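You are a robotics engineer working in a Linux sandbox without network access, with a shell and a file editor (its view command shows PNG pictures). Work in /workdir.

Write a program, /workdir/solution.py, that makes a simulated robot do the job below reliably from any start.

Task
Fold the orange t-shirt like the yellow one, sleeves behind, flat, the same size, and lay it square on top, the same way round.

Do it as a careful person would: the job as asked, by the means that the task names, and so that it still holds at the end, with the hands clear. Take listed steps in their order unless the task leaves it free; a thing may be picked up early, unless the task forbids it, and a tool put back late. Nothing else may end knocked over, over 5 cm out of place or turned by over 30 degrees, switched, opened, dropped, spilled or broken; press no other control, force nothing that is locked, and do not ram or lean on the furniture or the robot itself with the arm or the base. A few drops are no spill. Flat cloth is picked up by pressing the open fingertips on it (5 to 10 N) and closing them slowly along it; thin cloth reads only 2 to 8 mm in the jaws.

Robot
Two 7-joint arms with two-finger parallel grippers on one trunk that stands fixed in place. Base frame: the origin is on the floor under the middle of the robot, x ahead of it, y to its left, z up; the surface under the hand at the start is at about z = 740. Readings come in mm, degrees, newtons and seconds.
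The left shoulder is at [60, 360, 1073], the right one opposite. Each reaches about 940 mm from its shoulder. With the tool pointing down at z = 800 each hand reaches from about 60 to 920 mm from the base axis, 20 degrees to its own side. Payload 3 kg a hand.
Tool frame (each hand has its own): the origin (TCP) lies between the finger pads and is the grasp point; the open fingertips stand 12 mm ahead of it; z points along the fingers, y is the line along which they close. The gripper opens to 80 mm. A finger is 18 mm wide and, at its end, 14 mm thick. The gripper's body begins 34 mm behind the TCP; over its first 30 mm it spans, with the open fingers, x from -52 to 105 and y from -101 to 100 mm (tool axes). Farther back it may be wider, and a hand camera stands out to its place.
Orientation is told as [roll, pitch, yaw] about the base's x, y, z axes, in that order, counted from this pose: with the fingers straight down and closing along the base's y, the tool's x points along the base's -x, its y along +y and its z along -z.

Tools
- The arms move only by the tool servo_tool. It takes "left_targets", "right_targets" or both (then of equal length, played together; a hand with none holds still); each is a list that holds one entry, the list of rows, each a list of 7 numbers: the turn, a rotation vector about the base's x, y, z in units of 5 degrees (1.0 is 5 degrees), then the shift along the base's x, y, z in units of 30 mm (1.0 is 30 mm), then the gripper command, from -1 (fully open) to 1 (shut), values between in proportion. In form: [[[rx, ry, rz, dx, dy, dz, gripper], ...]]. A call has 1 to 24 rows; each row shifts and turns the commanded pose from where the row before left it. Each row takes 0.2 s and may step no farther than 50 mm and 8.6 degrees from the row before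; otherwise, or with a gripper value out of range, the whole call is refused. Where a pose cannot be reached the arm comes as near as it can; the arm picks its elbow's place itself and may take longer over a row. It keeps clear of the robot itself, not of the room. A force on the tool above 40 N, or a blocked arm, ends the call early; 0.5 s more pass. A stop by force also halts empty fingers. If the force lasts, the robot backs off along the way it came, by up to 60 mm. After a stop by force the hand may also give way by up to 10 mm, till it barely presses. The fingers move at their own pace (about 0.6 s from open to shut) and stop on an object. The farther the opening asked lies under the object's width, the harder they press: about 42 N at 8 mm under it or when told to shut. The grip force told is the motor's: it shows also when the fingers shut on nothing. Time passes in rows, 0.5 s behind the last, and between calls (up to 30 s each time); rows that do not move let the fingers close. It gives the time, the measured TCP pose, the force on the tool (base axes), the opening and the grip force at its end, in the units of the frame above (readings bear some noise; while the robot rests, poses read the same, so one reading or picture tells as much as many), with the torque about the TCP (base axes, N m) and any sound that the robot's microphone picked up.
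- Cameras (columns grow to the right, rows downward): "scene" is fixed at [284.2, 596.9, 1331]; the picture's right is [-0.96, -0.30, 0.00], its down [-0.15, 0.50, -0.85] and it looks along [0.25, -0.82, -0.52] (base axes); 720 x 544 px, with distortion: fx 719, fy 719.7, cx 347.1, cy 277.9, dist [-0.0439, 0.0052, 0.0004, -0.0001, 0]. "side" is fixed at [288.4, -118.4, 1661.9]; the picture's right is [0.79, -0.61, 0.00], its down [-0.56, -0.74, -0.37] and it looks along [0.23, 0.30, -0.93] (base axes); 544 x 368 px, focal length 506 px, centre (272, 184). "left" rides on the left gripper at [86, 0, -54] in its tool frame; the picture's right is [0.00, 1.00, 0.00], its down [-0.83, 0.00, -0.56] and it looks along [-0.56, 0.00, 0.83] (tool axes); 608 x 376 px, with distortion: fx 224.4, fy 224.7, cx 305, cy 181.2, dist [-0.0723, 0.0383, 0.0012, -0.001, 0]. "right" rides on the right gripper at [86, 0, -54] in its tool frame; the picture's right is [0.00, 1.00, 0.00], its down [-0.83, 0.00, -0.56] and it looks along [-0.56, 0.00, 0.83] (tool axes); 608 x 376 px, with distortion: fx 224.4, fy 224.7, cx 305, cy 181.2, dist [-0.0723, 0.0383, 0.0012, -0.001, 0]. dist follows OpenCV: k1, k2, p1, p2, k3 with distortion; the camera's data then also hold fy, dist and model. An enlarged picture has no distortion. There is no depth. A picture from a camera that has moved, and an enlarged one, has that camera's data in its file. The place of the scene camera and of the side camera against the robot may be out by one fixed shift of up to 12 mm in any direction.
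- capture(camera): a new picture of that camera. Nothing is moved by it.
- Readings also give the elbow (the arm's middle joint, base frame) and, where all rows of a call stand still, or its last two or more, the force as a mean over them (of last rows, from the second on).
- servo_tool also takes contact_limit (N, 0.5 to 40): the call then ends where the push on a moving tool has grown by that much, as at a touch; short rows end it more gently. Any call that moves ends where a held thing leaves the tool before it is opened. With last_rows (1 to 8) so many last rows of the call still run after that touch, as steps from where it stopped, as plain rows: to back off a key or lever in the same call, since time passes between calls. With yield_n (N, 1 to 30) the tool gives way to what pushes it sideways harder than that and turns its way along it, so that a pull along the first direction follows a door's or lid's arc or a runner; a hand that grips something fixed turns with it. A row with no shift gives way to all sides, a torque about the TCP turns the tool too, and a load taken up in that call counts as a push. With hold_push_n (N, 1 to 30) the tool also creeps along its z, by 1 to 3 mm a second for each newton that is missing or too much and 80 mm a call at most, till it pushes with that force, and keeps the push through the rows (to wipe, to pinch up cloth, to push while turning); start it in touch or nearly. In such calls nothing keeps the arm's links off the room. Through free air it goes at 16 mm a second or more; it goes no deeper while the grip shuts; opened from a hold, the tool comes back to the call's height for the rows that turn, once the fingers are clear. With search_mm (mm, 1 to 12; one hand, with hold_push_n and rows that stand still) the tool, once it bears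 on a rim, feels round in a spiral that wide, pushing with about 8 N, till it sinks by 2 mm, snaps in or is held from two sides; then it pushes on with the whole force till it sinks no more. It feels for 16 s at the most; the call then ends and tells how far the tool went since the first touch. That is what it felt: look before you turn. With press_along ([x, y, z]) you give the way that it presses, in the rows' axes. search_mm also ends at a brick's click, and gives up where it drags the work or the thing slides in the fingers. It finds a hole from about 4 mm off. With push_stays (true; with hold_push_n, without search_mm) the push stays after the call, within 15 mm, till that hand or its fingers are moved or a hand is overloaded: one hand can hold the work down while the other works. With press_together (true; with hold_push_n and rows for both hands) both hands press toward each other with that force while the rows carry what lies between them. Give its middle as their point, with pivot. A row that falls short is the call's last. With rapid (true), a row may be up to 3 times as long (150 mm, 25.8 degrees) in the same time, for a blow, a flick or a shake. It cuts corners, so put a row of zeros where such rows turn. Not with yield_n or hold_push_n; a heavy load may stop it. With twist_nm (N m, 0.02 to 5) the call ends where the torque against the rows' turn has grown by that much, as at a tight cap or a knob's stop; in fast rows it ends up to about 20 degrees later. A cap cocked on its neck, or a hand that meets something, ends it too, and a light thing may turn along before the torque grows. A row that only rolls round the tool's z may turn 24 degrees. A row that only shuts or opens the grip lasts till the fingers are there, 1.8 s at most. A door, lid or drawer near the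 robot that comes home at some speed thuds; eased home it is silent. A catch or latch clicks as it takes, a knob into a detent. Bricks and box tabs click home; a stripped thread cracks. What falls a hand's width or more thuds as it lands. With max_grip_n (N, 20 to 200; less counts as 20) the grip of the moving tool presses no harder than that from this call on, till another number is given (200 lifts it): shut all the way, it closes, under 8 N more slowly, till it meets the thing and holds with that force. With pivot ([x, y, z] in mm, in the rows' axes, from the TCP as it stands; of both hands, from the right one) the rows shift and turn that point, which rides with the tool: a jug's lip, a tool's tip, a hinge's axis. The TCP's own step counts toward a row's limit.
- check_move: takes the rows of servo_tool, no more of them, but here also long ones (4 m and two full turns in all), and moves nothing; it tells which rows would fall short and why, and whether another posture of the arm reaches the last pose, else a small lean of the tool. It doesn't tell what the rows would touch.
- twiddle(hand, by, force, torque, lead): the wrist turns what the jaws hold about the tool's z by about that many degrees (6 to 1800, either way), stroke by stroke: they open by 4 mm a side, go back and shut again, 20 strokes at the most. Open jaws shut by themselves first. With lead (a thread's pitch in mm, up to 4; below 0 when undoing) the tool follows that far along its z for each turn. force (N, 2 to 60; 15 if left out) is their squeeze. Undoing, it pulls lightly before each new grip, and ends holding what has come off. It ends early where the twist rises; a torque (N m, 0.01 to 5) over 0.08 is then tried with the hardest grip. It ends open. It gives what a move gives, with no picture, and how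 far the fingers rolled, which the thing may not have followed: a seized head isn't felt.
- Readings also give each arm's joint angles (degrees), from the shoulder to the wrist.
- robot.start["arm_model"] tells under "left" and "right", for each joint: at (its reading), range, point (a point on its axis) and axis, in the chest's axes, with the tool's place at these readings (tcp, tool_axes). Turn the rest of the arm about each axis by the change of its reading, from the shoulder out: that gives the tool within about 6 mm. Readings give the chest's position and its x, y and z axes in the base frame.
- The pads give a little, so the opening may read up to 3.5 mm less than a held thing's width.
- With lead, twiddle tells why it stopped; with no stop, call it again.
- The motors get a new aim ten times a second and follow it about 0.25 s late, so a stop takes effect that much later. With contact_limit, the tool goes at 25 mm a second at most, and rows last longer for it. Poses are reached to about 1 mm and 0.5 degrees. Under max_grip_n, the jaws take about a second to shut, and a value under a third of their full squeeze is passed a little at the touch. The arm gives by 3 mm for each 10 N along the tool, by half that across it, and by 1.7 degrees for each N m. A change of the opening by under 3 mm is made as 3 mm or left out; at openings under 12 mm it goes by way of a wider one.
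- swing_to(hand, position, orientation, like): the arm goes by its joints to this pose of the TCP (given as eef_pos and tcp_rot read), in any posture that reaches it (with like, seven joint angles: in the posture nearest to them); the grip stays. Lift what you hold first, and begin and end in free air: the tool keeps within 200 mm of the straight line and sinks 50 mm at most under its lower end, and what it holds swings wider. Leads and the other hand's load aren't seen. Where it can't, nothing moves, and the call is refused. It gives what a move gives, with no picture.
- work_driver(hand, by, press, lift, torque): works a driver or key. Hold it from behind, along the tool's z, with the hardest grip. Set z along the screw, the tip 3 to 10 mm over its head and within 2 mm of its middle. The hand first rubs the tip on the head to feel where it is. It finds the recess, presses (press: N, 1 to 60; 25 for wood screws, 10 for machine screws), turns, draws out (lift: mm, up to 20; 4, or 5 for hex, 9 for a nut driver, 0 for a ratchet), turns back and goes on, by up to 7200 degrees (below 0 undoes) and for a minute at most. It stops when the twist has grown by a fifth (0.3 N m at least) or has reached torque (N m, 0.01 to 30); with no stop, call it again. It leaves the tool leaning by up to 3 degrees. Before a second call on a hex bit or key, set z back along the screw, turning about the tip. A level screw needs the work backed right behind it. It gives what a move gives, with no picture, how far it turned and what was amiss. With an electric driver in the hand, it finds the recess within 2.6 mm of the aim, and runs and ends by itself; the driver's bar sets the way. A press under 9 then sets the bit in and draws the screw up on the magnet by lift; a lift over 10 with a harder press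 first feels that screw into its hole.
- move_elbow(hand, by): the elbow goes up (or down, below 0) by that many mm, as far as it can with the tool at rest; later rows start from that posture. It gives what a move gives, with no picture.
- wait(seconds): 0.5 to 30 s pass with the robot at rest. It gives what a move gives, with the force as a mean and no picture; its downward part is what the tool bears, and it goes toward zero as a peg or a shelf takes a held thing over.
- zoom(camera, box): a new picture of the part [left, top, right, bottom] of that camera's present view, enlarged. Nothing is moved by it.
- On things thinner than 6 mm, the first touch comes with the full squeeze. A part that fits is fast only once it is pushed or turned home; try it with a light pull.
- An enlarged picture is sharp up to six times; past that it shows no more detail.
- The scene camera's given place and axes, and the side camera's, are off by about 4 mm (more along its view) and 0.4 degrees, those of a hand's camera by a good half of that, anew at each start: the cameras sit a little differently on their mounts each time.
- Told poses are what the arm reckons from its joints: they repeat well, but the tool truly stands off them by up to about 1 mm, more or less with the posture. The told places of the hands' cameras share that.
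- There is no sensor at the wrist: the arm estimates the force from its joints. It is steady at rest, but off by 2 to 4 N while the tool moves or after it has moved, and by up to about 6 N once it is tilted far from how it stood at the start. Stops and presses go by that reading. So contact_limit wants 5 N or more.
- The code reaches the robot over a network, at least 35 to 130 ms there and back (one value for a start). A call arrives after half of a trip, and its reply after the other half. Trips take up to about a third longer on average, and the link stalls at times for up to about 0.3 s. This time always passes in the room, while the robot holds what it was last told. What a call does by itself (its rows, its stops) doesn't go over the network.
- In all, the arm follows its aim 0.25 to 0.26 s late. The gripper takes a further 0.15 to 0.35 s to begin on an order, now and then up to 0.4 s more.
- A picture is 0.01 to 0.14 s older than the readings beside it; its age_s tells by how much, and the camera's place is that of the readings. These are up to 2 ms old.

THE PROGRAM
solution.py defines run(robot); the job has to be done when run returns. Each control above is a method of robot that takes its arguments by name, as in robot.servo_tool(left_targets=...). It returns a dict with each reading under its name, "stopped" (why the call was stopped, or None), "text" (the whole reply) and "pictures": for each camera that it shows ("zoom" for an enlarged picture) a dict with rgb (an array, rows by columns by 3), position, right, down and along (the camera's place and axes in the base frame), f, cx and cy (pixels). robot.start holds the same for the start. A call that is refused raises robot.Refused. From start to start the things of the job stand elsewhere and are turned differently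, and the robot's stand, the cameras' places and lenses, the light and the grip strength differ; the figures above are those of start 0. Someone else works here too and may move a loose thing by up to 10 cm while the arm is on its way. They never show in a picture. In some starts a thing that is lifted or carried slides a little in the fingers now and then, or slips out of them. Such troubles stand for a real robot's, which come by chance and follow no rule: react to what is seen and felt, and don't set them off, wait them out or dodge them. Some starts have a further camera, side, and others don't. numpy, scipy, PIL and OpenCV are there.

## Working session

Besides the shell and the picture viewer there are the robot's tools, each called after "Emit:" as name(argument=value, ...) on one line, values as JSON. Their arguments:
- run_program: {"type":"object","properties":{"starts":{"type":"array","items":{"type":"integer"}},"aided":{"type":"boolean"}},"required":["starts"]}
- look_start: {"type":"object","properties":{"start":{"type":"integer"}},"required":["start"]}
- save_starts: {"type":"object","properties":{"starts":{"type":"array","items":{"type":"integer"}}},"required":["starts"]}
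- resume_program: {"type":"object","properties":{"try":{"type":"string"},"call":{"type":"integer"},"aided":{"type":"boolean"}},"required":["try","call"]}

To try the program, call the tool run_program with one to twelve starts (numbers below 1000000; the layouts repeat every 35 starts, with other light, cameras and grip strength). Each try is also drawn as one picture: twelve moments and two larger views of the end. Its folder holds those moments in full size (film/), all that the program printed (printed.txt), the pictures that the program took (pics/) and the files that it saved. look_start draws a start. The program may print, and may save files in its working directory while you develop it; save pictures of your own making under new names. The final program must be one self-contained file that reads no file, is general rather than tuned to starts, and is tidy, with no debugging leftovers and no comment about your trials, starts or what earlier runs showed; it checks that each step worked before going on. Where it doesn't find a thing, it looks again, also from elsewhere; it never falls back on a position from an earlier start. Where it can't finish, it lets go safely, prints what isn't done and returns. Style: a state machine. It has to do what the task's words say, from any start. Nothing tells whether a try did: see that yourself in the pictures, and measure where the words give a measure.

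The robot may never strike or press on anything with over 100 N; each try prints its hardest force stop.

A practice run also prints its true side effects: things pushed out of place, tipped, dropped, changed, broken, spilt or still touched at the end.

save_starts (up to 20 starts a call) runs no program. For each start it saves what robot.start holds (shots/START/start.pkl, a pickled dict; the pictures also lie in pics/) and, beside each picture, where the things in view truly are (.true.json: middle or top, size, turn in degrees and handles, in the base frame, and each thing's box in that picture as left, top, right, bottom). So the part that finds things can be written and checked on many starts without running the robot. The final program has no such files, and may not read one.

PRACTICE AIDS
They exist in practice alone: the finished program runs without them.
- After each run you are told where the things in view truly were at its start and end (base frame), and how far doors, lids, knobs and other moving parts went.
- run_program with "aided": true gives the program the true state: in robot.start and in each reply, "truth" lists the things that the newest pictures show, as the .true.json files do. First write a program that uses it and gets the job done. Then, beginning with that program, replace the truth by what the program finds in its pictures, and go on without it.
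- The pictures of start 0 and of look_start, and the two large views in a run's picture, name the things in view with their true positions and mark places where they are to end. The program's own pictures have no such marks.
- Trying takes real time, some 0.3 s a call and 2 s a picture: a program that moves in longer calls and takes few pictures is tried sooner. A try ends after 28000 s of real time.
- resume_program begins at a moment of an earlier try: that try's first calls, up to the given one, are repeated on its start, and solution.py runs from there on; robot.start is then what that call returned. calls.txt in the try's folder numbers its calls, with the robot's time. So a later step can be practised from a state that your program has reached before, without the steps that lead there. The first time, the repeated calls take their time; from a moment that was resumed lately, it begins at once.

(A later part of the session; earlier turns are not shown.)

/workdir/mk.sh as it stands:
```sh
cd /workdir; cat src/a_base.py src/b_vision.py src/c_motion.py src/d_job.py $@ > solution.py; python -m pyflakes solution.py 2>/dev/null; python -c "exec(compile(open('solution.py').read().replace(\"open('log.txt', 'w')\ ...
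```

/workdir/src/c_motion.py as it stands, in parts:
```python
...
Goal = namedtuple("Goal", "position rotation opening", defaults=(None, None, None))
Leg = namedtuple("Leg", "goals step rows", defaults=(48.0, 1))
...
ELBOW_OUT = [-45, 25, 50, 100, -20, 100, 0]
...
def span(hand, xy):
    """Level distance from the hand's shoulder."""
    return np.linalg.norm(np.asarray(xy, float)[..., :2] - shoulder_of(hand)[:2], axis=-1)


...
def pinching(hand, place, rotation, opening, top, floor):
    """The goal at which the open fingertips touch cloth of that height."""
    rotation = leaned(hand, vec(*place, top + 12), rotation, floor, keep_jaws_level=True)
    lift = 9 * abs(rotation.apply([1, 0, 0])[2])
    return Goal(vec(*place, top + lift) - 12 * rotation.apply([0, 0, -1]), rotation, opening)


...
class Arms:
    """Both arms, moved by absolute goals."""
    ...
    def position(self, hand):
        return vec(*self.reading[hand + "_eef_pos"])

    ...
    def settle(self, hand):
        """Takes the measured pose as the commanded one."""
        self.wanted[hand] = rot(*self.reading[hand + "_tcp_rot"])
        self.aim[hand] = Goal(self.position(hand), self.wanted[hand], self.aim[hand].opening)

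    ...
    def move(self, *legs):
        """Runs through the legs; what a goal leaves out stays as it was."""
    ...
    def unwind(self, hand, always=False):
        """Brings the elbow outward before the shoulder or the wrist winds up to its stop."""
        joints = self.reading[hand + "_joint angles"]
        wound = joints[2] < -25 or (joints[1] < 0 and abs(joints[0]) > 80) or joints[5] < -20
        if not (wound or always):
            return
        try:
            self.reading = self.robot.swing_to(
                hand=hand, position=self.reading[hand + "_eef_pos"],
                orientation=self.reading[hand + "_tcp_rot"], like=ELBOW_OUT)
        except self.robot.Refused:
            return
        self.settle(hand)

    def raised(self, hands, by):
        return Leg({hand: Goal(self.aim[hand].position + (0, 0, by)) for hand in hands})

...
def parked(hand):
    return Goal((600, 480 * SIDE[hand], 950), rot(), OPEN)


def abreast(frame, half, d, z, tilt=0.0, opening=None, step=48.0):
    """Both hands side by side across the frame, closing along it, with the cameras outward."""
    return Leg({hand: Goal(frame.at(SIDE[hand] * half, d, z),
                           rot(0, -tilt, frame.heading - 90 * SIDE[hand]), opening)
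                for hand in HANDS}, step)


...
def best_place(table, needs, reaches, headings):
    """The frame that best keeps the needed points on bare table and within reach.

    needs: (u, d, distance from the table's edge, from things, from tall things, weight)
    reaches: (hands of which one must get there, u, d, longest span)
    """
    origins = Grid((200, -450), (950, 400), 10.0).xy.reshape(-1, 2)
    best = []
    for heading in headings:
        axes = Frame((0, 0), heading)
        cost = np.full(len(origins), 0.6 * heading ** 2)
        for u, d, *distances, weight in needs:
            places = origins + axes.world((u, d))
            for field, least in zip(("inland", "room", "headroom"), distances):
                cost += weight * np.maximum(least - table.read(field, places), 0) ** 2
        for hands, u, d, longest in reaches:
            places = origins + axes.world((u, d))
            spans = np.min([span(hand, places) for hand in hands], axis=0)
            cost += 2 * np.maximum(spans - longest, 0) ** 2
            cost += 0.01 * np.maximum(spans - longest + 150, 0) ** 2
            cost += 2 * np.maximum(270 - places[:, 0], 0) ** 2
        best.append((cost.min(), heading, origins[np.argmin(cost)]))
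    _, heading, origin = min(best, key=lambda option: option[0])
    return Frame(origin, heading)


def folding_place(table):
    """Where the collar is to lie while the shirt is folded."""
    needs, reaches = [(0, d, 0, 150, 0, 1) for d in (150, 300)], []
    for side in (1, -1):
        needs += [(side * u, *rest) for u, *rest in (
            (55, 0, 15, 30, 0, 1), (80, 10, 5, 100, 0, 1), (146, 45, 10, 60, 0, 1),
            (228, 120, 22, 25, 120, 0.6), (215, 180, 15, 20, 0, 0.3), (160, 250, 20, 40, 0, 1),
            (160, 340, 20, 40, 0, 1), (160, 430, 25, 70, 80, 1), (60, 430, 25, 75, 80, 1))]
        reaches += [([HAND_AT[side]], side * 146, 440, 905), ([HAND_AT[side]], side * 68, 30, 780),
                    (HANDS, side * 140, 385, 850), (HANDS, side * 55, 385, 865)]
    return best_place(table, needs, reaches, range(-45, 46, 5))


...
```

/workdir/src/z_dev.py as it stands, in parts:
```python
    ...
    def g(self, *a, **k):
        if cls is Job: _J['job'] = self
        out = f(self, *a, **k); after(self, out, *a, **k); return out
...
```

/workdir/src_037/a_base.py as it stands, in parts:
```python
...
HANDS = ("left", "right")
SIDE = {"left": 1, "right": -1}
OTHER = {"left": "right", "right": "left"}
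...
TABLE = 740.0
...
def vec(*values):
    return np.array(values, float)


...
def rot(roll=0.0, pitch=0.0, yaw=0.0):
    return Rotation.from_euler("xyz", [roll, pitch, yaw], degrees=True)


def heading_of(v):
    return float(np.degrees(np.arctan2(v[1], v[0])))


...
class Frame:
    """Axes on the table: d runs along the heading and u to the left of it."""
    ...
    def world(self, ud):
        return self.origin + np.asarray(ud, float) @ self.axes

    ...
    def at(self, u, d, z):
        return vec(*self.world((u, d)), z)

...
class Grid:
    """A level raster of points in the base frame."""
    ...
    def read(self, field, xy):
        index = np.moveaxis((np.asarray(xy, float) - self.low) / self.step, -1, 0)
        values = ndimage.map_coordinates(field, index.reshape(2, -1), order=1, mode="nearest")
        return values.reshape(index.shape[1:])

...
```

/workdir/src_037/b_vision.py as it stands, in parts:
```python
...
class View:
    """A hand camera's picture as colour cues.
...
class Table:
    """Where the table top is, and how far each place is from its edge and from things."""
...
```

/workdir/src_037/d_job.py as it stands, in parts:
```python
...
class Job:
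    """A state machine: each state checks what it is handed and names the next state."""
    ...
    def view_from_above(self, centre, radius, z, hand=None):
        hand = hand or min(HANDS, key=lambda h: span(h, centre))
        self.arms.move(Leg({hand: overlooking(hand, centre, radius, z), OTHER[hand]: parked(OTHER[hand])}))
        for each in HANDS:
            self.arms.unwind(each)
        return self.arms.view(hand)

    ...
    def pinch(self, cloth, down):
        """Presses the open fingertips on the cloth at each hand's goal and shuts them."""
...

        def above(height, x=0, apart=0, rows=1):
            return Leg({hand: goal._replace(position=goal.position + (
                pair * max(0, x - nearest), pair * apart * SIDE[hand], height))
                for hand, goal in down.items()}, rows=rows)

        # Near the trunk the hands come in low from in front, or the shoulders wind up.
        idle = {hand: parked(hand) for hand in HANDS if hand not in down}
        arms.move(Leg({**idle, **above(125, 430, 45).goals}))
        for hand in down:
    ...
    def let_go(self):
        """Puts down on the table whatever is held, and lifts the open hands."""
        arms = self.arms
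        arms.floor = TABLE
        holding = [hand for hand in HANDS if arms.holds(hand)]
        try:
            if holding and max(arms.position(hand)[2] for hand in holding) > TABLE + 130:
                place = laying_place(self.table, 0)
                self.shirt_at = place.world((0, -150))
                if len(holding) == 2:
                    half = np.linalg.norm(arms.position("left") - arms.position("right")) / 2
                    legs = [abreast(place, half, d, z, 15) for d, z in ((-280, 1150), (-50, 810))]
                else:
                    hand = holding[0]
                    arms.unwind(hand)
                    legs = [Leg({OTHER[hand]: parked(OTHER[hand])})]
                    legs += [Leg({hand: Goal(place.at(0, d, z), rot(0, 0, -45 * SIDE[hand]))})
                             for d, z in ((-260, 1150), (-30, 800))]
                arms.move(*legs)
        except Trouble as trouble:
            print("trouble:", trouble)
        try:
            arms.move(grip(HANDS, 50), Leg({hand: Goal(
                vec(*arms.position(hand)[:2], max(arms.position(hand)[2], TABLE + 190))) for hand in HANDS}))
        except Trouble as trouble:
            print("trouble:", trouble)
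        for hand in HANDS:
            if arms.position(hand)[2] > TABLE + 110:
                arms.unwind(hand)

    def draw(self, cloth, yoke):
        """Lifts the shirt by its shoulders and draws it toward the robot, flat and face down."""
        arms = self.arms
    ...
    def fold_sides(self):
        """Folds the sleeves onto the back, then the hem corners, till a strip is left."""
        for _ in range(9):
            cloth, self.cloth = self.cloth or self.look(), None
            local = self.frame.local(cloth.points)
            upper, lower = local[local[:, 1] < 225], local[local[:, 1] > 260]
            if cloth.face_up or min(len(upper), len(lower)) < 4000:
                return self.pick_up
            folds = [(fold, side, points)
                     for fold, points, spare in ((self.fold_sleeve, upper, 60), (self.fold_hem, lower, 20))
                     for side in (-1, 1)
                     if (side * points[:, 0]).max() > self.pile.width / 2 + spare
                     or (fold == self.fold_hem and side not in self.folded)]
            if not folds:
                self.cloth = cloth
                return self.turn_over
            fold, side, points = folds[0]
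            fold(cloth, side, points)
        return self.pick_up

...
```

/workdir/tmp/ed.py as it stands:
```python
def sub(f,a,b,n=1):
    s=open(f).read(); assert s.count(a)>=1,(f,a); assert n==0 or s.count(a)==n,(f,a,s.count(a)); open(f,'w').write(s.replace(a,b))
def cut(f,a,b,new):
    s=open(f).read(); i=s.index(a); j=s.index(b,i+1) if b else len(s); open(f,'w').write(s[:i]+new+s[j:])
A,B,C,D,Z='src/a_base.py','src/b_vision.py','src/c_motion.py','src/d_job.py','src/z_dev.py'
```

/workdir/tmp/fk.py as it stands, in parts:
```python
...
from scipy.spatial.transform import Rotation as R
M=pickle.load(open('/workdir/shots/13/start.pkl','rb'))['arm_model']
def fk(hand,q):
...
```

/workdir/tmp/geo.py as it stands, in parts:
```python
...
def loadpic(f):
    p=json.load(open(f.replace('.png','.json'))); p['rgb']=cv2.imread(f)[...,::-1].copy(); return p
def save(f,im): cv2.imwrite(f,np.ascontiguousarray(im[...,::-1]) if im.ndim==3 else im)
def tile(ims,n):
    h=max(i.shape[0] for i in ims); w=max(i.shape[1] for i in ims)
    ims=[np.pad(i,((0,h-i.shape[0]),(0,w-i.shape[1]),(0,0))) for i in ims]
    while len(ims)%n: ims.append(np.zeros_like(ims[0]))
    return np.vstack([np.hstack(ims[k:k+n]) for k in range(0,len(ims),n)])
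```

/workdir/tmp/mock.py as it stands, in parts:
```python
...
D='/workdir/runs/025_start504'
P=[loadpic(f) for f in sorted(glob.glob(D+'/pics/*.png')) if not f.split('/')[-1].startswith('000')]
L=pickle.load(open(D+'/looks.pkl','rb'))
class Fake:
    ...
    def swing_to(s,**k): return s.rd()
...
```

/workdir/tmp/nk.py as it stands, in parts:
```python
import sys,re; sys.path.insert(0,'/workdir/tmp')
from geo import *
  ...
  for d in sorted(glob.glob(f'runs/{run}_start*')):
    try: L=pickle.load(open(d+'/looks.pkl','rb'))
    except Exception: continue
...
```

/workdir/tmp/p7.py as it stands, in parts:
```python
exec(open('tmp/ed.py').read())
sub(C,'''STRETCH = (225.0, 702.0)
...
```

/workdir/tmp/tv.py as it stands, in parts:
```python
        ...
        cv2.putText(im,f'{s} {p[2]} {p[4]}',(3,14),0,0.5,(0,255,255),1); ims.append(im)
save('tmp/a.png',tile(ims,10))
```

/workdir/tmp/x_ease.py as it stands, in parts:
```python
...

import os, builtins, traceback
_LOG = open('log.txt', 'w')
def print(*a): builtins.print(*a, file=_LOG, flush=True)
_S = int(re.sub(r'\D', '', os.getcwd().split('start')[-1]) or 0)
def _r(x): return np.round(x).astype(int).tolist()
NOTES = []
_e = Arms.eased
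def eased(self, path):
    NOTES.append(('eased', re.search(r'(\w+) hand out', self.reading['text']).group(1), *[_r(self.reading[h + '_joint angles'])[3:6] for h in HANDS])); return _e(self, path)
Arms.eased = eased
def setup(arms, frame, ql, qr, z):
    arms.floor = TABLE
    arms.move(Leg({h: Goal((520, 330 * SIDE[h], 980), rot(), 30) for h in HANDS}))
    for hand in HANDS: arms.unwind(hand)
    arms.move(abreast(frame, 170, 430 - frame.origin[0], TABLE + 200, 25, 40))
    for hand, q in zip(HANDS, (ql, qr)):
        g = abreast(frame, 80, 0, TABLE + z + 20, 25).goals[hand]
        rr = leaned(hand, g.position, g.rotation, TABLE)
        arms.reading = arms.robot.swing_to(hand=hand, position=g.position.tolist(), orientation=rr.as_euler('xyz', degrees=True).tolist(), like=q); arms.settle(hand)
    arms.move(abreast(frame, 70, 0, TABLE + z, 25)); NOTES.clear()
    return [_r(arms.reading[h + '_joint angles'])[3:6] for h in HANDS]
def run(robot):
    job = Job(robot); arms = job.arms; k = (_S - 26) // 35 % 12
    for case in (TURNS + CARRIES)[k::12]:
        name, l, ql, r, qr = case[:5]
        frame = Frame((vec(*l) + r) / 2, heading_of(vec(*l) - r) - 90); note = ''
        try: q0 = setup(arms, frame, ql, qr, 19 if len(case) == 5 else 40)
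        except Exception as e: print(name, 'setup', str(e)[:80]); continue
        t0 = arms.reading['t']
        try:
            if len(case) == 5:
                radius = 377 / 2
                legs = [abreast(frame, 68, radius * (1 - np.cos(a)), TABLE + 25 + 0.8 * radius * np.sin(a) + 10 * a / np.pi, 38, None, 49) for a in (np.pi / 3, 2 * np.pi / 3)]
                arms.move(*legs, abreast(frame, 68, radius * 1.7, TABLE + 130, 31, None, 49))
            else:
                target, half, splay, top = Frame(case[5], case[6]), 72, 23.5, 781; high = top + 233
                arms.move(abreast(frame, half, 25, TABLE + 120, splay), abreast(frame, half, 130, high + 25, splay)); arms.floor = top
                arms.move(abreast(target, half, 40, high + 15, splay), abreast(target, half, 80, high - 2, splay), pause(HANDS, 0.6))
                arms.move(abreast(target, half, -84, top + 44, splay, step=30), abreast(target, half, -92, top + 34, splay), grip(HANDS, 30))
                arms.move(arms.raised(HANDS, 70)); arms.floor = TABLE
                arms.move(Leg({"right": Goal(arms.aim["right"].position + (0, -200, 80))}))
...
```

```bash
cd /workdir && python - <<'E'
import re,glob,pickle,sys,numpy as np
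from scipy.spatial.transform import Rotation as R
M=pickle.load(open('/workdir/shots/13/start.pkl','rb'))['arm_model']
def pose(hand,q):
    m=M[hand]; P=np.array(m['point']+[m['tcp']],float); A=np.array(m['axis'],float); T=R.identity()
    for i in range(7):
        r=R.from_rotvec(A[i]/np.linalg.norm(A[i])*(q[i]-m['at'][i]),degrees=True)
        P[i+1:]=P[i]+r.apply(P[i+1:]-P[i]); A[i+1:]=r.apply(A[i+1:]) if i<6 else A[i+1:]; T=r*T
    ax=np.array(m['tool_axes'],float).T
    W=T*R.from_matrix(ax)*R.from_matrix(np.diag([-1.,1,-1])).inv()
    return (P[-1]+(0,0,1073)).round(1).tolist(), W.as_euler('xyz',degrees=True).round(1).tolist()
T=[]
for f in sorted(glob.glob('runs/0[23]*_start*/log.txt')):
    s=open(f).read(); name=int(f.split('start')[1].split('/')[0])
    for b in s.split('state: ')[1:]:
        p=re.search(r'pinch call \d+ l(\[.*?\]) F\S+ w\S+ q(\[.*?\]) r(\[.*?\]) F\S+ w\S+ q(\[.*?\])',b)
        if p and b.startswith('turn_over'): l,ql,r,qr=map(eval,p.groups()); T.append((name,l,ql,r,qr))
T=[t for t in T if max(t[1][0],t[3][0])<440 and (-140<t[2][4]<-20 or -140<t[4][4]<-20)]
C=[(n,[(pose(h,q),q) for h,q in (('left',ql),('right',qr))]) for n,l,ql,r,qr in T]
print(len(C),C[-1],T[-1])
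# shifted copies: the same with the wrist a little past the straight
more=[]
for n,c in C:
    if min(q[4] for _,q in c)<-60:
        more.append((-n,[(p,(q[:4]+[q[4]-22,q[5]-12,q[6]+22]) if q[4]<-60 else q) for p,q in c]))
more=[(n,[(pose(h,q),q) for h,(p,q) in zip(('left','right'),c)]) for n,c in more]
TR=[('left',pose('left',[-107,55,71,162,-77,33,-42]),[-107,55,71,162,-77,33,-42]),('right',pose('right',[-23,14,40,168,-62,-4,-10]),[-23,14,40,168,-62,-4,-10])]
src='CASES=%r\nTRAPS=%r\n'%(C+more,TR)+'''
import os, builtins, traceback
_LOG = open('log.txt', 'w')
def print(*a): builtins.print(*a, file=_LOG, flush=True)
_S = int(re.sub(r'\\D', '', os.getcwd().split('start')[-1]) or 0)
def _r(x): return np.round(x).astype(int).tolist()
NOTES = []
def Q(arms): return [_r(arms.reading[h + '_joint angles'])[3:6] for h in HANDS]
_e = Arms.eased
def eased(self, path):
    NOTES.append(('eased', re.search(r'(\\w+) hand out', self.reading['text']).group(1), *Q(self))); return _e(self, path)
Arms.eased = eased
def put(arms, hand, pose, q, shift=(0, 0, 0)):
    arms.reading = arms.robot.swing_to(hand=hand, position=(vec(*pose[0]) + shift).tolist(), orientation=pose[1], like=q); arms.settle(hand)
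def home(job):
    arms = job.arms; job.let_go()
    arms.move(Leg({h: Goal((520, 330 * SIDE[h], 980), rot(), 30) for h in HANDS}))
    for hand in HANDS: arms.unwind(hand)
def run(robot):
    job = Job(robot); arms = job.arms; k = (_S - 26) // 35 % 12
    if k >= 10:
        hand, pose, q = TRAPS[k - 10]
        try:
            home(job); put(arms, hand, pose, q, (6, 0, -3)); q0 = Q(arms); arms.floor = 781 if k == 10 else TABLE
            arms.move(arms.raised([hand], 70)); print('trap', hand, q0, Q(arms), NOTES)
        except Exception as e: print('trap', hand, 'FAIL', Q(arms), NOTES, str(e)[:90])
    for name, both in CASES[k::12]:
      for less in (13, 0, -10):
        l, r = (vec(*p[0][:2]) for p, q in both)
        frame = Frame((l + r) / 2, heading_of(l - r) - 90); note = ''
        try:
            home(job); arms.move(abreast(frame, 170, 430 - frame.origin[0], TABLE + 200, 25, 40))
            for hand, (p, q) in zip(HANDS, both): put(arms, hand, p, q)
        except Exception as e: print(name, less, 'setup', Q(arms), str(e)[:80]); continue
        t0 = arms.reading['t']; q0 = Q(arms); NOTES.clear()
        extra = {h: 13 if arms.reading[h + '_joint angles'][4] > -45 else less for h in HANDS}
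        def across(d, z, share): return Leg({h: abreast(frame, 68, d, TABLE + z, 25 + share * extra[h]).goals[h] for h in HANDS}, 49)
        try:
            radius = 377 / 2
            arms.move(*[across(radius * (1 - np.cos(a)), 25 + 0.8 * radius * np.sin(a) + 10 * a / np.pi, 1) for a in (np.pi / 3, 2 * np.pi / 3)], across(radius * 1.7, 130, 0.5))
        except Trouble as e: note = 'FAIL ' + str(e)[:60]
        print(name, less, q0, Q(arms), round(arms.reading['t'] - t0, 1), NOTES, note)
'''
open('tmp/x_ease.py','w').write(src)
E
sh mk.sh tmp/x_ease.py
```

```text
8 (731, [(([276.9, -11.0, 758.8], [0.5, -25.1, -92.9]), [4, 44, 53, 153, 36, -26, -86]), (([266.3, -151.1, 757.2], [-0.4, -1.4, 86.8]), [24, 19, 3, 160, -87, 0, 27])]) (731, [275, -12, 758], [4, 44, 53, 153, 36, -26, -86], [263, -153, 756], [24, 19, 3, 160, -87, 0, 27])
```

Emit:
run_program(starts=[656,691,726,761,796,831,866,901,936,971,1006,1041], aided=true)

```text
start 656: the program ran to its end; ended at 57 s after 18 calls; force stops 0; side effects: none; picture: runs/040_start656/film.png
truly, at the start (base frame, mm): orange t-shirt middle [681.0, -41.0, 768.0], its own corners (two of the hem, then the upper outer ends) [[679.0, 2.0, 742.0], [674.0, -68.0, 741.0], [745.0, -13.0, 751.0], [704.0, 34.0, 741.0]], the middle of its top edge [710.0, 18.0, 754.0], 19% lying open; folded yellow t-shirt middle [735.0, 319.0, 771.0], turned -107.0 degrees; folded green t-shirt middle [742.0, 309.0, 750.0], turned -110.0 degrees
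truly, at the end (base frame, mm): orange t-shirt middle [681.0, -41.0, 768.0], its own corners (two of the hem, then the upper outer ends) [[679.0, 2.0, 742.0], [674.0, -68.0, 741.0], [745.0, -13.0, 751.0], [704.0, 34.0, 741.0]], the middle of its top edge [710.0, 18.0, 754.0], 19% lying open; folded yellow t-shirt middle [735.0, 319.0, 771.0], turned -107.0 degrees; folded green t-shirt middle [742.0, 309.0, 750.0], turned -110.0 degrees

start 691: the program ran to its end; ended at 63 s after 70 calls; force stops 0; side effects: none; picture: runs/040_start691/film.png
truly, at the start (base frame, mm): orange t-shirt middle [681.0, -41.0, 768.0], its own corners (two of the hem, then the upper outer ends) [[679.0, 2.0, 742.0], [674.0, -68.0, 741.0], [745.0, -13.0, 751.0], [704.0, 34.0, 741.0]], the middle of its top edge [710.0, 18.0, 754.0], 19% lying open; folded yellow t-shirt middle [735.0, 319.0, 771.0], turned -107.0 degrees; folded green t-shirt middle [742.0, 309.0, 750.0], turned -110.0 degrees
truly, at the end (base frame, mm): orange t-shirt middle [681.0, -41.0, 768.0], its own corners (two of the hem, then the upper outer ends) [[679.0, 2.0, 742.0], [674.0, -68.0, 741.0], [745.0, -13.0, 751.0], [704.0, 34.0, 741.0]], the middle of its top edge [710.0, 18.0, 754.0], 19% lying open

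start 726: the program ran to its end; ended at 95 s after 61 calls; force stops 0; side effects: none; picture: runs/040_start726/film.png
truly, at the start (base frame, mm): orange t-shirt middle [681.0, -41.0, 768.0], its own corners (two of the hem, then the upper outer ends) [[679.0, 2.0, 742.0], [674.0, -68.0, 741.0], [745.0, -13.0, 751.0], [704.0, 34.0, 741.0]], the middle of its top edge [710.0, 18.0, 754.0], 19% lying open; folded yellow t-shirt middle [735.0, 319.0, 771.0], turned -107.0 degrees; folded green t-shirt middle [742.0, 309.0, 750.0], turned -110.0 degrees
truly, at the end (base frame, mm): orange t-shirt middle [681.0, -41.0, 768.0], its own corners (two of the hem, then the upper outer ends) [[679.0, 2.0, 742.0], [674.0, -68.0, 741.0], [745.0, -13.0, 751.0], [704.0, 34.0, 741.0]], the middle of its top edge [710.0, 18.0, 754.0], 19% lying open; folded yellow t-shirt middle [735.0, 319.0, 771.0], turned -107.0 degrees; folded green t-shirt middle [742.0, 309.0, 750.0], turned -110.0 degrees

start 761: the program ran to its end; ended at 107 s after 63 calls; force stops 0; side effects: none; picture: runs/040_start761/film.png
truly, at the start (base frame, mm): orange t-shirt middle [681.0, -41.0, 768.0], its own corners (two of the hem, then the upper outer ends) [[679.0, 2.0, 742.0], [674.0, -68.0, 741.0], [745.0, -13.0, 751.0], [704.0, 34.0, 741.0]], the middle of its top edge [710.0, 18.0, 754.0], 19% lying open; folded yellow t-shirt middle [735.0, 319.0, 771.0], turned -107.0 degrees; folded green t-shirt middle [742.0, 309.0, 750.0], turned -110.0 degrees
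truly, at the end (base frame, mm): orange t-shirt middle [681.0, -41.0, 768.0], its own corners (two of the hem, then the upper outer ends) [[679.0, 2.0, 742.0], [674.0, -68.0, 741.0], [745.0, -13.0, 751.0], [704.0, 34.0, 741.0]], the middle of its top edge [710.0, 18.0, 754.0], 19% lying open; folded yellow t-shirt middle [735.0, 319.0, 771.0], turned -107.0 degrees; folded green t-shirt middle [742.0, 309.0, 750.0], turned -110.0 degrees

start 796: the program ran to its end; ended at 109 s after 64 calls; force stops 0; side effects: none; picture: runs/040_start796/film.png
truly, at the start (base frame, mm): orange t-shirt middle [681.0, -41.0, 768.0], its own corners (two of the hem, then the upper outer ends) [[679.0, 2.0, 742.0], [674.0, -68.0, 741.0], [745.0, -13.0, 751.0], [704.0, 34.0, 741.0]], the middle of its top edge [710.0, 18.0, 754.0], 19% lying open; folded yellow t-shirt middle [735.0, 319.0, 771.0], turned -107.0 degrees; folded green t-shirt middle [742.0, 309.0, 750.0], turned -110.0 degrees
truly, at the end (base frame, mm): orange t-shirt middle [681.0, -41.0, 768.0], its own corners (two of the hem, then the upper outer ends) [[679.0, 2.0, 742.0], [674.0, -68.0, 741.0], [745.0, -13.0, 751.0], [704.0, 34.0, 741.0]], the middle of its top edge [710.0, 18.0, 754.0], 19% lying open

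start 831: the program ran to its end; ended at 81 s after 94 calls; force stops 0; side effects: none; picture: runs/040_start831/film.png
truly, at the start (base frame, mm): orange t-shirt middle [681.0, -41.0, 768.0], its own corners (two of the hem, then the upper outer ends) [[679.0, 2.0, 742.0], [674.0, -68.0, 741.0], [745.0, -13.0, 751.0], [704.0, 34.0, 741.0]], the middle of its top edge [710.0, 18.0, 754.0], 19% lying open; folded yellow t-shirt middle [735.0, 319.0, 771.0], turned -107.0 degrees; folded green t-shirt middle [742.0, 309.0, 750.0], turned -110.0 degrees
truly, at the end (base frame, mm): orange t-shirt middle [681.0, -41.0, 768.0], its own corners (two of the hem, then the upper outer ends) [[679.0, 2.0, 742.0], [674.0, -68.0, 741.0], [745.0, -13.0, 751.0], [704.0, 34.0, 741.0]], the middle of its top edge [710.0, 18.0, 754.0], 19% lying open; folded yellow t-shirt middle [735.0, 319.0, 771.0], turned -107.0 degrees; folded green t-shirt middle [742.0, 309.0, 750.0], turned -110.0 degrees

start 866: the program ran to its end; ended at 161 s after 77 calls; force stops 0; side effects: none; picture: runs/040_start866/film.png
truly, at the start (base frame, mm): orange t-shirt middle [681.0, -41.0, 768.0], its own corners (two of the hem, then the upper outer ends) [[679.0, 2.0, 742.0], [674.0, -68.0, 741.0], [745.0, -13.0, 751.0], [704.0, 34.0, 741.0]], the middle of its top edge [710.0, 18.0, 754.0], 19% lying open; folded yellow t-shirt middle [735.0, 319.0, 771.0], turned -107.0 degrees; folded green t-shirt middle [742.0, 309.0, 750.0], turned -110.0 degrees
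truly, at the end (base frame, mm): orange t-shirt middle [681.0, -41.0, 768.0], its own corners (two of the hem, then the upper outer ends) [[679.0, 2.0, 742.0], [674.0, -68.0, 741.0], [745.0, -13.0, 751.0], [704.0, 34.0, 741.0]], the middle of its top edge [710.0, 18.0, 754.0], 19% lying open

start 901: the program ran to its end; ended at 53 s after 18 calls; force stops 0; side effects: none; picture: runs/040_start901/film.png
truly, at the start (base frame, mm): orange t-shirt middle [681.0, -41.0, 768.0], its own corners (two of the hem, then the upper outer ends) [[679.0, 2.0, 742.0], [674.0, -68.0, 741.0], [745.0, -13.0, 751.0], [704.0, 34.0, 741.0]], the middle of its top edge [710.0, 18.0, 754.0], 19% lying open; folded yellow t-shirt middle [735.0, 319.0, 771.0], turned -107.0 degrees; folded green t-shirt middle [742.0, 309.0, 750.0], turned -110.0 degrees
truly, at the end (base frame, mm): orange t-shirt middle [681.0, -41.0, 768.0], its own corners (two of the hem, then the upper outer ends) [[679.0, 2.0, 742.0], [674.0, -68.0, 741.0], [745.0, -13.0, 751.0], [704.0, 34.0, 741.0]], the middle of its top edge [710.0, 18.0, 754.0], 19% lying open; folded yellow t-shirt middle [735.0, 319.0, 771.0], turned -107.0 degrees; folded green t-shirt middle [742.0, 309.0, 750.0], turned -110.0 degrees

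start 936: the program ran to its end; ended at 54 s after 18 calls; force stops 0; side effects: none; picture: runs/040_start936/film.png
truly, at the start (base frame, mm): orange t-shirt middle [681.0, -41.0, 768.0], its own corners (two of the hem, then the upper outer ends) [[679.0, 2.0, 742.0], [674.0, -68.0, 741.0], [745.0, -13.0, 751.0], [704.0, 34.0, 741.0]], the middle of its top edge [710.0, 18.0, 754.0], 19% lying open; folded yellow t-shirt middle [735.0, 319.0, 771.0], turned -107.0 degrees; folded green t-shirt middle [742.0, 309.0, 750.0], turned -110.0 degrees
truly, at the end (base frame, mm): orange t-shirt middle [681.0, -41.0, 768.0], its own corners (two of the hem, then the upper outer ends) [[679.0, 2.0, 742.0], [674.0, -68.0, 741.0], [745.0, -13.0, 751.0], [704.0, 34.0, 741.0]], the middle of its top edge [710.0, 18.0, 754.0], 19% lying open

start 971: the program ran to its end; ended at 65 s after 70 calls; force stops 0; side effects: none; picture: runs/040_start971/film.png
truly, at the start (base frame, mm): orange t-shirt middle [681.0, -41.0, 768.0], its own corners (two of the hem, then the upper outer ends) [[679.0, 2.0, 742.0], [674.0, -68.0, 741.0], [745.0, -13.0, 751.0], [704.0, 34.0, 741.0]], the middle of its top edge [710.0, 18.0, 754.0], 19% lying open; folded yellow t-shirt middle [735.0, 319.0, 771.0], turned -107.0 degrees
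truly, at the end (base frame, mm): orange t-shirt middle [681.0, -41.0, 768.0], its own corners (two of the hem, then the upper outer ends) [[679.0, 2.0, 742.0], [674.0, -68.0, 741.0], [745.0, -13.0, 751.0], [704.0, 34.0, 741.0]], the middle of its top edge [710.0, 18.0, 754.0], 19% lying open

start 1006: the program ran to its end; ended at 48 s after 18 calls; force stops 0; side effects: none; picture: runs/040_start1006/film.png
truly, at the start (base frame, mm): orange t-shirt middle [681.0, -41.0, 768.0], its own corners (two of the hem, then the upper outer ends) [[679.0, 2.0, 742.0], [674.0, -68.0, 741.0], [745.0, -13.0, 751.0], [704.0, 34.0, 741.0]], the middle of its top edge [710.0, 18.0, 754.0], 19% lying open; folded yellow t-shirt middle [735.0, 319.0, 771.0], turned -107.0 degrees; folded green t-shirt middle [742.0, 309.0, 750.0], turned -110.0 degrees
truly, at the end (base frame, mm): orange t-shirt middle [681.0, -41.0, 768.0], its own corners (two of the hem, then the upper outer ends) [[679.0, 2.0, 742.0], [674.0, -68.0, 741.0], [745.0, -13.0, 751.0], [704.0, 34.0, 741.0]], the middle of its top edge [710.0, 18.0, 754.0], 19% lying open; folded green t-shirt middle [742.0, 309.0, 750.0], turned -110.0 degrees; folded yellow t-shirt middle [735.0, 319.0, 771.0], turned -107.0 degrees

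start 1041: the program ran to its end; ended at 69 s after 70 calls; force stops 0; side effects: none; picture: runs/040_start1041/film.png
truly, at the start (base frame, mm): orange t-shirt middle [681.0, -41.0, 768.0], its own corners (two of the hem, then the upper outer ends) [[679.0, 2.0, 742.0], [674.0, -68.0, 741.0], [745.0, -13.0, 751.0], [704.0, 34.0, 741.0]], the middle of its top edge [710.0, 18.0, 754.0], 19% lying open; folded yellow t-shirt middle [735.0, 319.0, 771.0], turned -107.0 degrees; folded green t-shirt middle [742.0, 309.0, 750.0], turned -110.0 degrees
truly, at the end (base frame, mm): orange t-shirt middle [681.0, -41.0, 768.0], its own corners (two of the hem, then the upper outer ends) [[679.0, 2.0, 742.0], [674.0, -68.0, 741.0], [745.0, -13.0, 751.0], [704.0, 34.0, 741.0]], the middle of its top edge [710.0, 18.0, 754.0], 19% lying open
```

```bash
cd /workdir; cat runs/040_*/log.txt | sort -s -k1,1n | sed 's/, / /g' | cut -c1-260
```

```text
-731 13 [[154 32 -25] [161 -105 -12]] [[92 1 40] [128 -149 -23]] 6.6 [] 
-731 0 [[154 32 -25] [160 -107 -13]] [[91 1 40] [125 -147 -27]] 7.9 [] 
-731 -10 [[153 33 -25] [160 -107 -12]] [[91 1 41] [123 -148 -30]] 8.0 [] 
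-705 13 setup [[142 0 45] [167 -63 -2]] a place is out of reach
-705 0 setup [[142 0 45] [167 -63 -2]] a place is out of reach
-705 -10 setup [[142 0 45] [167 -63 -2]] a place is out of reach
-626 13 [[154 38 -29] [161 -106 -8]] [[99 6 35] [122 -148 -27]] 6.3 [] 
-626 0 [[153 39 -29] [162 -104 -9]] [[99 7 35] [120 -150 -30]] 7.7 [] 
-626 -10 [[153 39 -29] [161 -107 -9]] [[99 6 35] [118 -156 -31]] 11.0 [] 
-565 13 [[162 -101 -12] [158 23 -32]] [[130 -148 -22] [102 -9 34]] 7.2 [] 
-565 0 [[162 -100 -12] [158 24 -32]] [[128 -144 -27] [102 -7 35]] 8.2 [] 
-565 -10 [[163 -98 -11] [158 23 -32]] [[127 -142 -30] [102 -8 34]] 13.3 [] 
-530 13 [[162 -105 -4] [155 -20 -22]] [[128 -148 -23] [94 -38 44]] 7.3 [] 
-530 0 [[163 -104 -4] [155 -22 -22]] [[125 -149 -27] [94 -37 44]] 8.8 [] 
-530 -10 [[162 -106 -4] [155 -22 -22]] [[124 -145 -30] [94 -37 44]] 9.9 [] 
trouble: a place is out of reach
trouble: a place is out of reach
trouble: a place is out of reach
trouble: a place is out of reach
trouble: a place is out of reach
trouble: a place is out of reach
trouble: a place is out of reach
trouble: a place is out of reach
trap left [[161 -75 30] [142 0 46]] [[156 -65 73] [142 0 46]] [('eased' 'left' [162 -90 74] [142 0 46])]
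trouble: a place is out of reach
trouble: a place is out of reach
trap right FAIL [[142 0 45] [167 -63 -2]] [('eased' 'right' [142 0 45] [167 -63 -2]) ('eased' 'right' [142 0 45] [167 -63 -2])] a place is out of reach
trouble: a place is out of reach
trouble: a place is out of reach
trouble: a place is out of reach
trouble: a place is out of reach
trouble: a place is out of reach
trouble: a place is out of reach
trouble: a place is out of reach
530 13 [[162 -84 7] [155 -22 -22]] [[135 14 21] [110 -45 31]] 6.5 [] 
530 0 [[162 -84 7] [155 -19 -21]] [[134 19 23] [110 -48 32]] 6.2 [] 
530 -10 [[162 -82 7] [155 -19 -22]] [[132 34 28] [110 -47 32]] 6.0 [] 
538 13 [[149 135 7] [165 -20 -31]] [[121 36 29] [125 -52 27]] 3.3 [] 
538 0 [[149 136 7] [165 -23 -31]] [[120 36 30] [126 -51 26]] 3.2 [] 
538 -10 [[149 136 7] [165 -22 -31]] [[120 37 30] [126 -53 26]] 3.4 [] 
565 13 [[170 -23 -10] [156 30 -29]] [[172 -29 -8] [157 27 -23]] 2.8 [] FAIL stopped in row 3 (left hand): the arm was blocked (arm near 
565 0 [[170 -27 -10] [156 30 -28]] [[168 -55 -8] [157 27 -24]] 3.0 [] FAIL stopped in row 2 (left hand): the arm was blocked (arm near 
565 -10 [[170 -27 -10] [156 31 -28]] [[173 -15 -8] [158 26 -21]] 2.7 [] FAIL stopped in row 3 (left hand): the arm was blocked (arm near 
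565 13 [[162 -78 1] [158 23 -32]] [[169 -60 -3] [161 14 -23]] 10.6 [('eased' 'left' [169 -60 -3] [161 15 -23]) ('eased' 'left' [169 -60 -3] [161 14 -23])] FAIL a place is out of reach
565 0 setup [[169 -60 -3] [162 14 2]] a place is out of reach
565 -10 setup [[169 -60 -3] [162 10 15]] a place is out of reach
601 13 [[146 -30 -16] [153 127 5]] [[93 -35 38] [124 49 35]] 2.8 [] 
601 0 [[146 -27 -15] [153 126 5]] [[93 -35 38] [125 49 35]] 2.8 [] 
601 -10 [[146 -29 -15] [153 126 5]] [[93 -35 38] [124 49 35]] 2.8 [] 
626 13 [[153 39 -29] [160 -89 3]] [[156 36 -21] [168 -62 -5]] 11.5 [('eased' 'right' [156 36 -21] [168 -62 -5]) ('eased' 'right' [156 36 -21] [168 -62 -5])] FAIL a place is out of reach
626 0 setup [[159 41 -6] [168 -62 -5]] a place is out of reach
626 -10 setup [[160 36 11] [168 -62 -5]] a place is out of reach
705 13 [[163 -76 6] [156 -16 -26]] [[131 52 32] [112 -44 29]] 5.6 [] 
705 0 [[163 -75 6] [156 -18 -26]] [[131 48 32] [113 -44 29]] 5.1 [] 
705 -10 [[163 -76 6] [156 -16 -26]] [[132 -34 28] [113 -44 29]] 4.0 [] 
731 13 [[153 33 -25] [160 -86 0]] [[155 29 -16] [167 -68 -4]] 10.4 [('eased' 'right' [155 29 -16] [167 -68 -4]) ('eased' 'right' [155 29 -16] [167 -68 -4])] FAIL a place is out of reach
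731 0 setup [[159 32 -6] [167 -68 -4]] a place is out of reach
731 -10 setup [[160 34 6] [167 -68 -4]] a place is out of reach
```

```bash
cd /workdir && cat > tmp/fp.py <<'E'
import sys,time,os; sys.path.insert(0,'/workdir/tmp')
from geo import tile,save,ortho,glob,pickle,loadpic
exec(open('src/a_base.py').read()+open('src/b_vision.py').read()+open('src/c_motion.py').read())
if not os.path.exists('tmp/tables.pkl'):
    TT={}
    for d in sorted(glob.glob('runs/0[123]*_start*'),reverse=True):
        L=int(d.split('start')[1])%35
        if L in TT or not os.path.exists(d+'/looks.pkl') or d[5:8] in('034','036'): continue
        fs=[f for f in sorted(glob.glob(d+'/pics/*.png')) if not f.split('/')[-1].startswith('000')][:4]
        try: T=Table([View(loadpic(f)) for f in fs])
        except Exception as e: continue
        if len(T.shirt)>500 and len(T.pile)>500: TT[L]={k:v for k,v in T.__dict__.items() if k!='grid'}; TT[L]['g']=T.grid.__dict__
    pickle.dump(TT,open('tmp/tables.pkl','wb'))
TT=pickle.load(open('tmp/tables.pkl','rb')); ims=[]
old={}; exec(open('src_037/a_base.py').read()+open('src_037/b_vision.py').read()+open('src_037/c_motion.py').read(),old)
for L in sorted(TT):
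    T=Table.__new__(Table); T.__dict__=dict(TT[L]); T.grid=Grid.__new__(Grid); T.grid.__dict__=TT[L]['g']
    o=np.zeros(T.inland.shape+(3,),'u1'); o[T.inland>0]=(120,90,60); o[T.room<0]=(255,255,255); o[T.headroom<0]=(150,150,255)
    def px(p): return ((np.asarray(p)-T.grid.low)/4).astype('i4')
    out=f'L{L}'; fs=[]
    for fn,c in ((old['folding_place'],(255,0,0)),(folding_place,(0,255,255))):
        f=fn(T); fs.append(f); q=f.world([(52,0),(247,105),(195,187),(160,215),(160,430),(-160,430),(-160,215),(-195,187),(-247,105),(-52,0)]); cv2.polylines(o,[px(q)[:,::-1].copy()],True,c)
        out+=f' {f.origin} {f.heading} {[int(span(h,f.world((68*SIDE[h],28)))) for h in HANDS]} |'
    if min(span(h,fs[0].world((68*SIDE[h],28))) for h in HANDS)<360 or np.any(fs[0].origin!=fs[1].origin):
        print(out); o=o[::-1,::-1][20:,30:-30].copy(); cv2.putText(o,f'L{L}',(3,12),0,.45,(0,255,255)); ims.append(o)
print(len(TT)); save('tmp/a.png',tile(ims,5))
E
python - <<'E'
exec(open('tmp/ed.py').read())
sub(C,'''            cost += 2 * np.maximum(270 - places[:, 0], 0) ** 2
''','''            cost += 2 * np.maximum(270 - places[:, 0], 0) ** 2
            cost += 4 * np.maximum(330 - spans, 0) ** 2
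''')
E
python tmp/fp.py
```

```text
L2 [ 380. -270.] 5.0 [656, 354] | [ 380. -270.] 5.0 [656, 354] |
L5 [240.  70.] 5.0 [298, 422] | [250.  50.] 5.0 [320, 410] |
L6 [ 240. -140.] 0.0 [479, 257] | [270. -60.] -15.0 [442, 315] |
L8 [240.  50.] 0.0 [319, 400] | [240.  40.] 0.0 [326, 391] |
L9 [240.  20.] 5.0 [337, 380] | [240.  20.] 5.0 [337, 380] |
L11 [280. -40.] 5.0 [409, 359] | [280. -40.] 5.0 [409, 359] |
L13 [240.   0.] 0.0 [358, 358] | [240.   0.] 0.0 [358, 358] |
L16 [ 240. -180.] 5.0 [511, 242] | [ 270. -110.] -5.0 [472, 293] |
L21 [250. -10.] -5.0 [378, 351] | [250. -10.] -5.0 [378, 351] |
L24 [240. -40.] 0.0 [391, 326] | [240. -30.] 0.0 [383, 334] |
L31 [ 240. -100.] 0.0 [443, 283] | [240. -30.] 0.0 [383, 334] |
25
```

View /workdir/tmp/a.png

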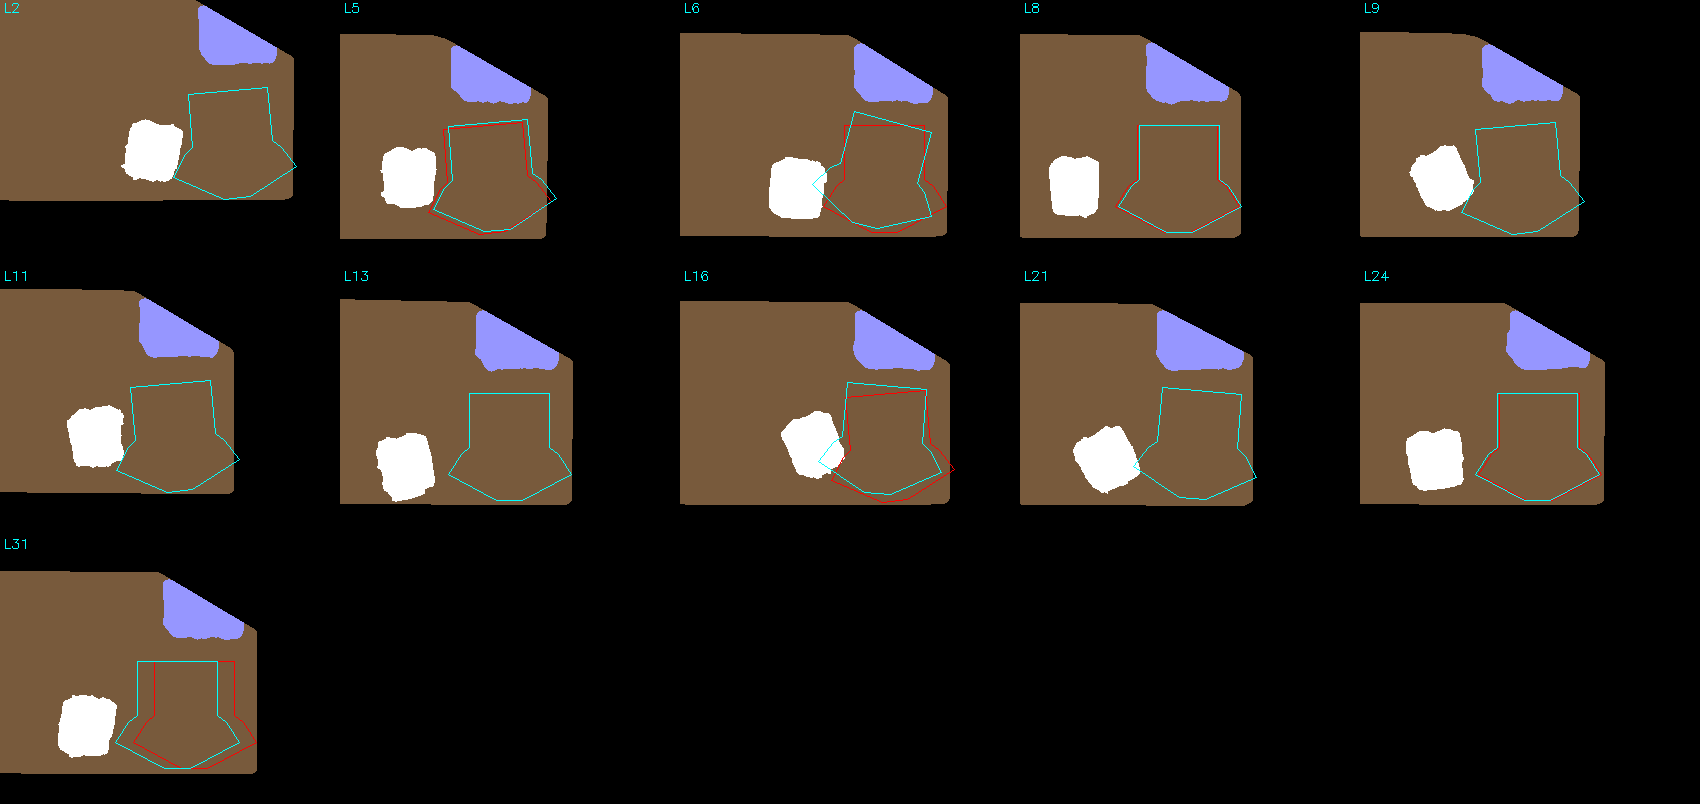

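```bash
cd /workdir && python - <<'E'
exec(open('tmp/ed.py').read())
sub(C,'''            cost += 4 * np.maximum(330 - spans, 0) ** 2
''','''            cost += 0.1 * np.maximum(345 - spans, 0) ** 2
''')
cut(C,'''        if not (wound or always):
''','''    def raised(self''','''        if wound or always:
            self.swing(hand, self.position(hand))

    def swing(self, hand, position):
        """Goes there by the joints, into the posture with the elbow outward."""
        with suppress(self.robot.Refused):
            self.reading = self.robot.swing_to(hand=hand, position=position.tolist(),
                                               orientation=self.reading[hand + "_tcp_rot"], like=ELBOW_OUT)
            self.settle(hand)

''')
sub(D,'''            if arms.position(hand)[2] > TABLE + 110:
                arms.unwind(hand)
''','''            if arms.position(hand)[2] > TABLE + 110:
                arms.unwind(hand)
            else:
                arms.swing(hand, arms.position(hand) + (120, 30 * SIDE[hand], 170))
''')
sub(D,'''        def above(height, x=0, apart=0, rows=1):
            return Leg({hand: goal._replace(position=goal.position + (
                pair * max(0, x - nearest), pair * apart * SIDE[hand], height))
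                for hand, goal in down.items()}, rows=rows)

        # Near the trunk the hands come in low from in front, or the shoulders wind up.
''','''        def above(height, x=0, apart=0, rows=1):
            lean = rot(0, -LEAN[0] * (pair and nearest < 430 and height > 50))
            return Leg({hand: Goal(goal.position + (pair * max(0, x - nearest), pair * apart * SIDE[hand], height),
                                   goal.rotation * lean, goal.opening)
                        for hand, goal in down.items()}, rows=rows)

        # Near the trunk the hands come in low and leaning, or the shoulders and wrists wind up.
''')
E
python tmp/fp.py; python - <<'E'
import pickle; print('missing',[L for L in range(35) if L not in pickle.load(open('/workdir/tmp/tables.pkl','rb'))])
E
cat > tmp/x_app.py <<'E'
import os, builtins, traceback
LEAN = [0]
_LOG = open('log.txt', 'w')
def print(*a): builtins.print(*a, file=_LOG, flush=True)
_S = int(re.sub(r'\D', '', os.getcwd().split('start')[-1]) or 0)
def _r(x): return np.round(x).astype(int).tolist()
NOTES = []
def Q(arms): return [_r(arms.reading[h + '_joint angles'])[3:6] for h in HANDS]
_e = Arms.eased
def eased(self, path):
    NOTES.append(('eased', re.search(r'(\w+) hand out', self.reading['text']).group(1))); return _e(self, path)
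Arms.eased = eased; Arms.pinch_up = lambda *a: None; Job.check_grip = lambda *a: None
FRAMES = [(240, 70, 5), (240, -140, 0), (240, 50, 0), (240, -180, 5), (240, -100, 0), (225, 75, 4), (240, 0, 0), (240, -70, -3), (280, -40, 5), (340, -40, 5), (230, -150, -4), (380, 20, 0)]
def run(robot):
    job = Job(robot); arms = job.arms; k = (_S - 26) // 35 % 12
    x, y, h = FRAMES[k]; frame = Frame((x, y), h)
    if k == 11:
        arms.move(Leg({h: Goal((520, 330 * SIDE[h], 980), rot(), 30) for h in HANDS})); arms.unwind('right', True)
        arms.reading = robot.swing_to(hand='right', position=[300, -153, 801], orientation=TRAP, like=[-23, 14, 40, 168, -62, -4, -10]); arms.settle('right')
        q = Q(arms); job.let_go(); print('trap', q, Q(arms), _r(arms.position('right')), arms.reading['t'])
    for hand in HANDS: arms.unwind(hand, True)
    for rep in (0, 1):
      for lean in (0, 15, 25):
        LEAN[0] = lean; note = ''; q0 = None
        try:
            job.let_go()
            arms.move(Leg({h: Goal((520, 330 * SIDE[h], 980), rot(), 30) for h in HANDS}))
            for hand in HANDS: arms.unwind(hand)
            for hand in ('right', 'left'):
                arms.move(Leg({OTHER[hand]: parked(OTHER[hand]), hand: Goal(frame.at(150 * SIDE[hand], 390, TABLE + 150), rot(0, 0, frame.heading + 25 * SIDE[hand]))}), Leg({hand: Goal(frame.at(50 * SIDE[hand], 400, TABLE + 130), rot(0, 0, frame.heading))}))
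            job.view_from_above(frame.world((0, 215)), 280, TABLE + 6, ('left', 'right')[rep]); NOTES.clear()
            t0 = arms.reading['t']
            goals = abreast(frame, 67, 28, TABLE + 8, 25).goals
            job.pinch(None, {h: pinching(h, g.position[:2], g.rotation, 44, TABLE + 8, TABLE) for h, g in goals.items()})
            q0 = Q(arms); t1 = arms.reading['t']; radius = 349 / 2
            def across(d, z, lean): return abreast(frame, 68, 28 + d, TABLE + z, 25 + lean, None, 49)
            arms.move(*[across(radius * (1 - np.cos(a)), 25 + 0.8 * radius * np.sin(a) + 10 * a / np.pi, 13) for a in (np.pi / 3, 2 * np.pi / 3)], across(radius * 1.7, 120, 7))
        except Trouble as e: note = 'FAIL ' + str(e)[:60]
        print(k, FRAMES[k], 'rep', rep, 'lean', lean, q0, Q(arms), q0 and (round(t1 - t0, 1), round(arms.reading['t'] - t1, 1)), NOTES, note)
E
python - <<'E'
import re
t=eval(re.search(r'TRAPS=(.*)',open('/workdir/tmp/x_ease.py').read()).group(1)); print(t[1])
s=open('/workdir/tmp/x_app.py').read().replace('TRAP,',repr(t[1][1][1])+',').replace('[300, -153, 801]',repr([t[1][1][0][0]+6,t[1][1][0][1],t[1][1][0][2]-3])); open('/workdir/tmp/x_app.py','w').write(s)
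E
sh mk.sh tmp/x_app.py
```

```text
L2 [ 380. -270.] 5.0 [656, 354] | [ 380. -270.] 5.0 [656, 354] |
L5 [240.  70.] 5.0 [298, 422] | [240.  70.] 5.0 [298, 422] |
L6 [ 240. -140.] 0.0 [479, 257] | [ 250. -140.] 0.0 [483, 265] |
L8 [240.  50.] 0.0 [319, 400] | [250.  50.] 0.0 [325, 405] |
L9 [240.  20.] 5.0 [337, 380] | [240.  20.] 5.0 [337, 380] |
L11 [280. -40.] 5.0 [409, 359] | [280. -40.] 5.0 [409, 359] |
L13 [240.   0.] 0.0 [358, 358] | [240.   0.] 0.0 [358, 358] |
L16 [ 240. -180.] 5.0 [511, 242] | [ 250. -180.] 5.0 [515, 251] |
L21 [250. -10.] -5.0 [378, 351] | [250. -10.] -5.0 [378, 351] |
L24 [240. -40.] 0.0 [391, 326] | [240. -10.] 0.0 [366, 350] |
L31 [ 240. -100.] 0.0 [443, 283] | [240. -20.] 0.0 [374, 342] |
25
missing [12, 18, 19, 22, 25, 29, 30, 32, 33, 34]
('right', ([294.4, -152.8, 803.9], [1.0, -12.8, 87.9]), [-23, 14, 40, 168, -62, -4, -10])
```

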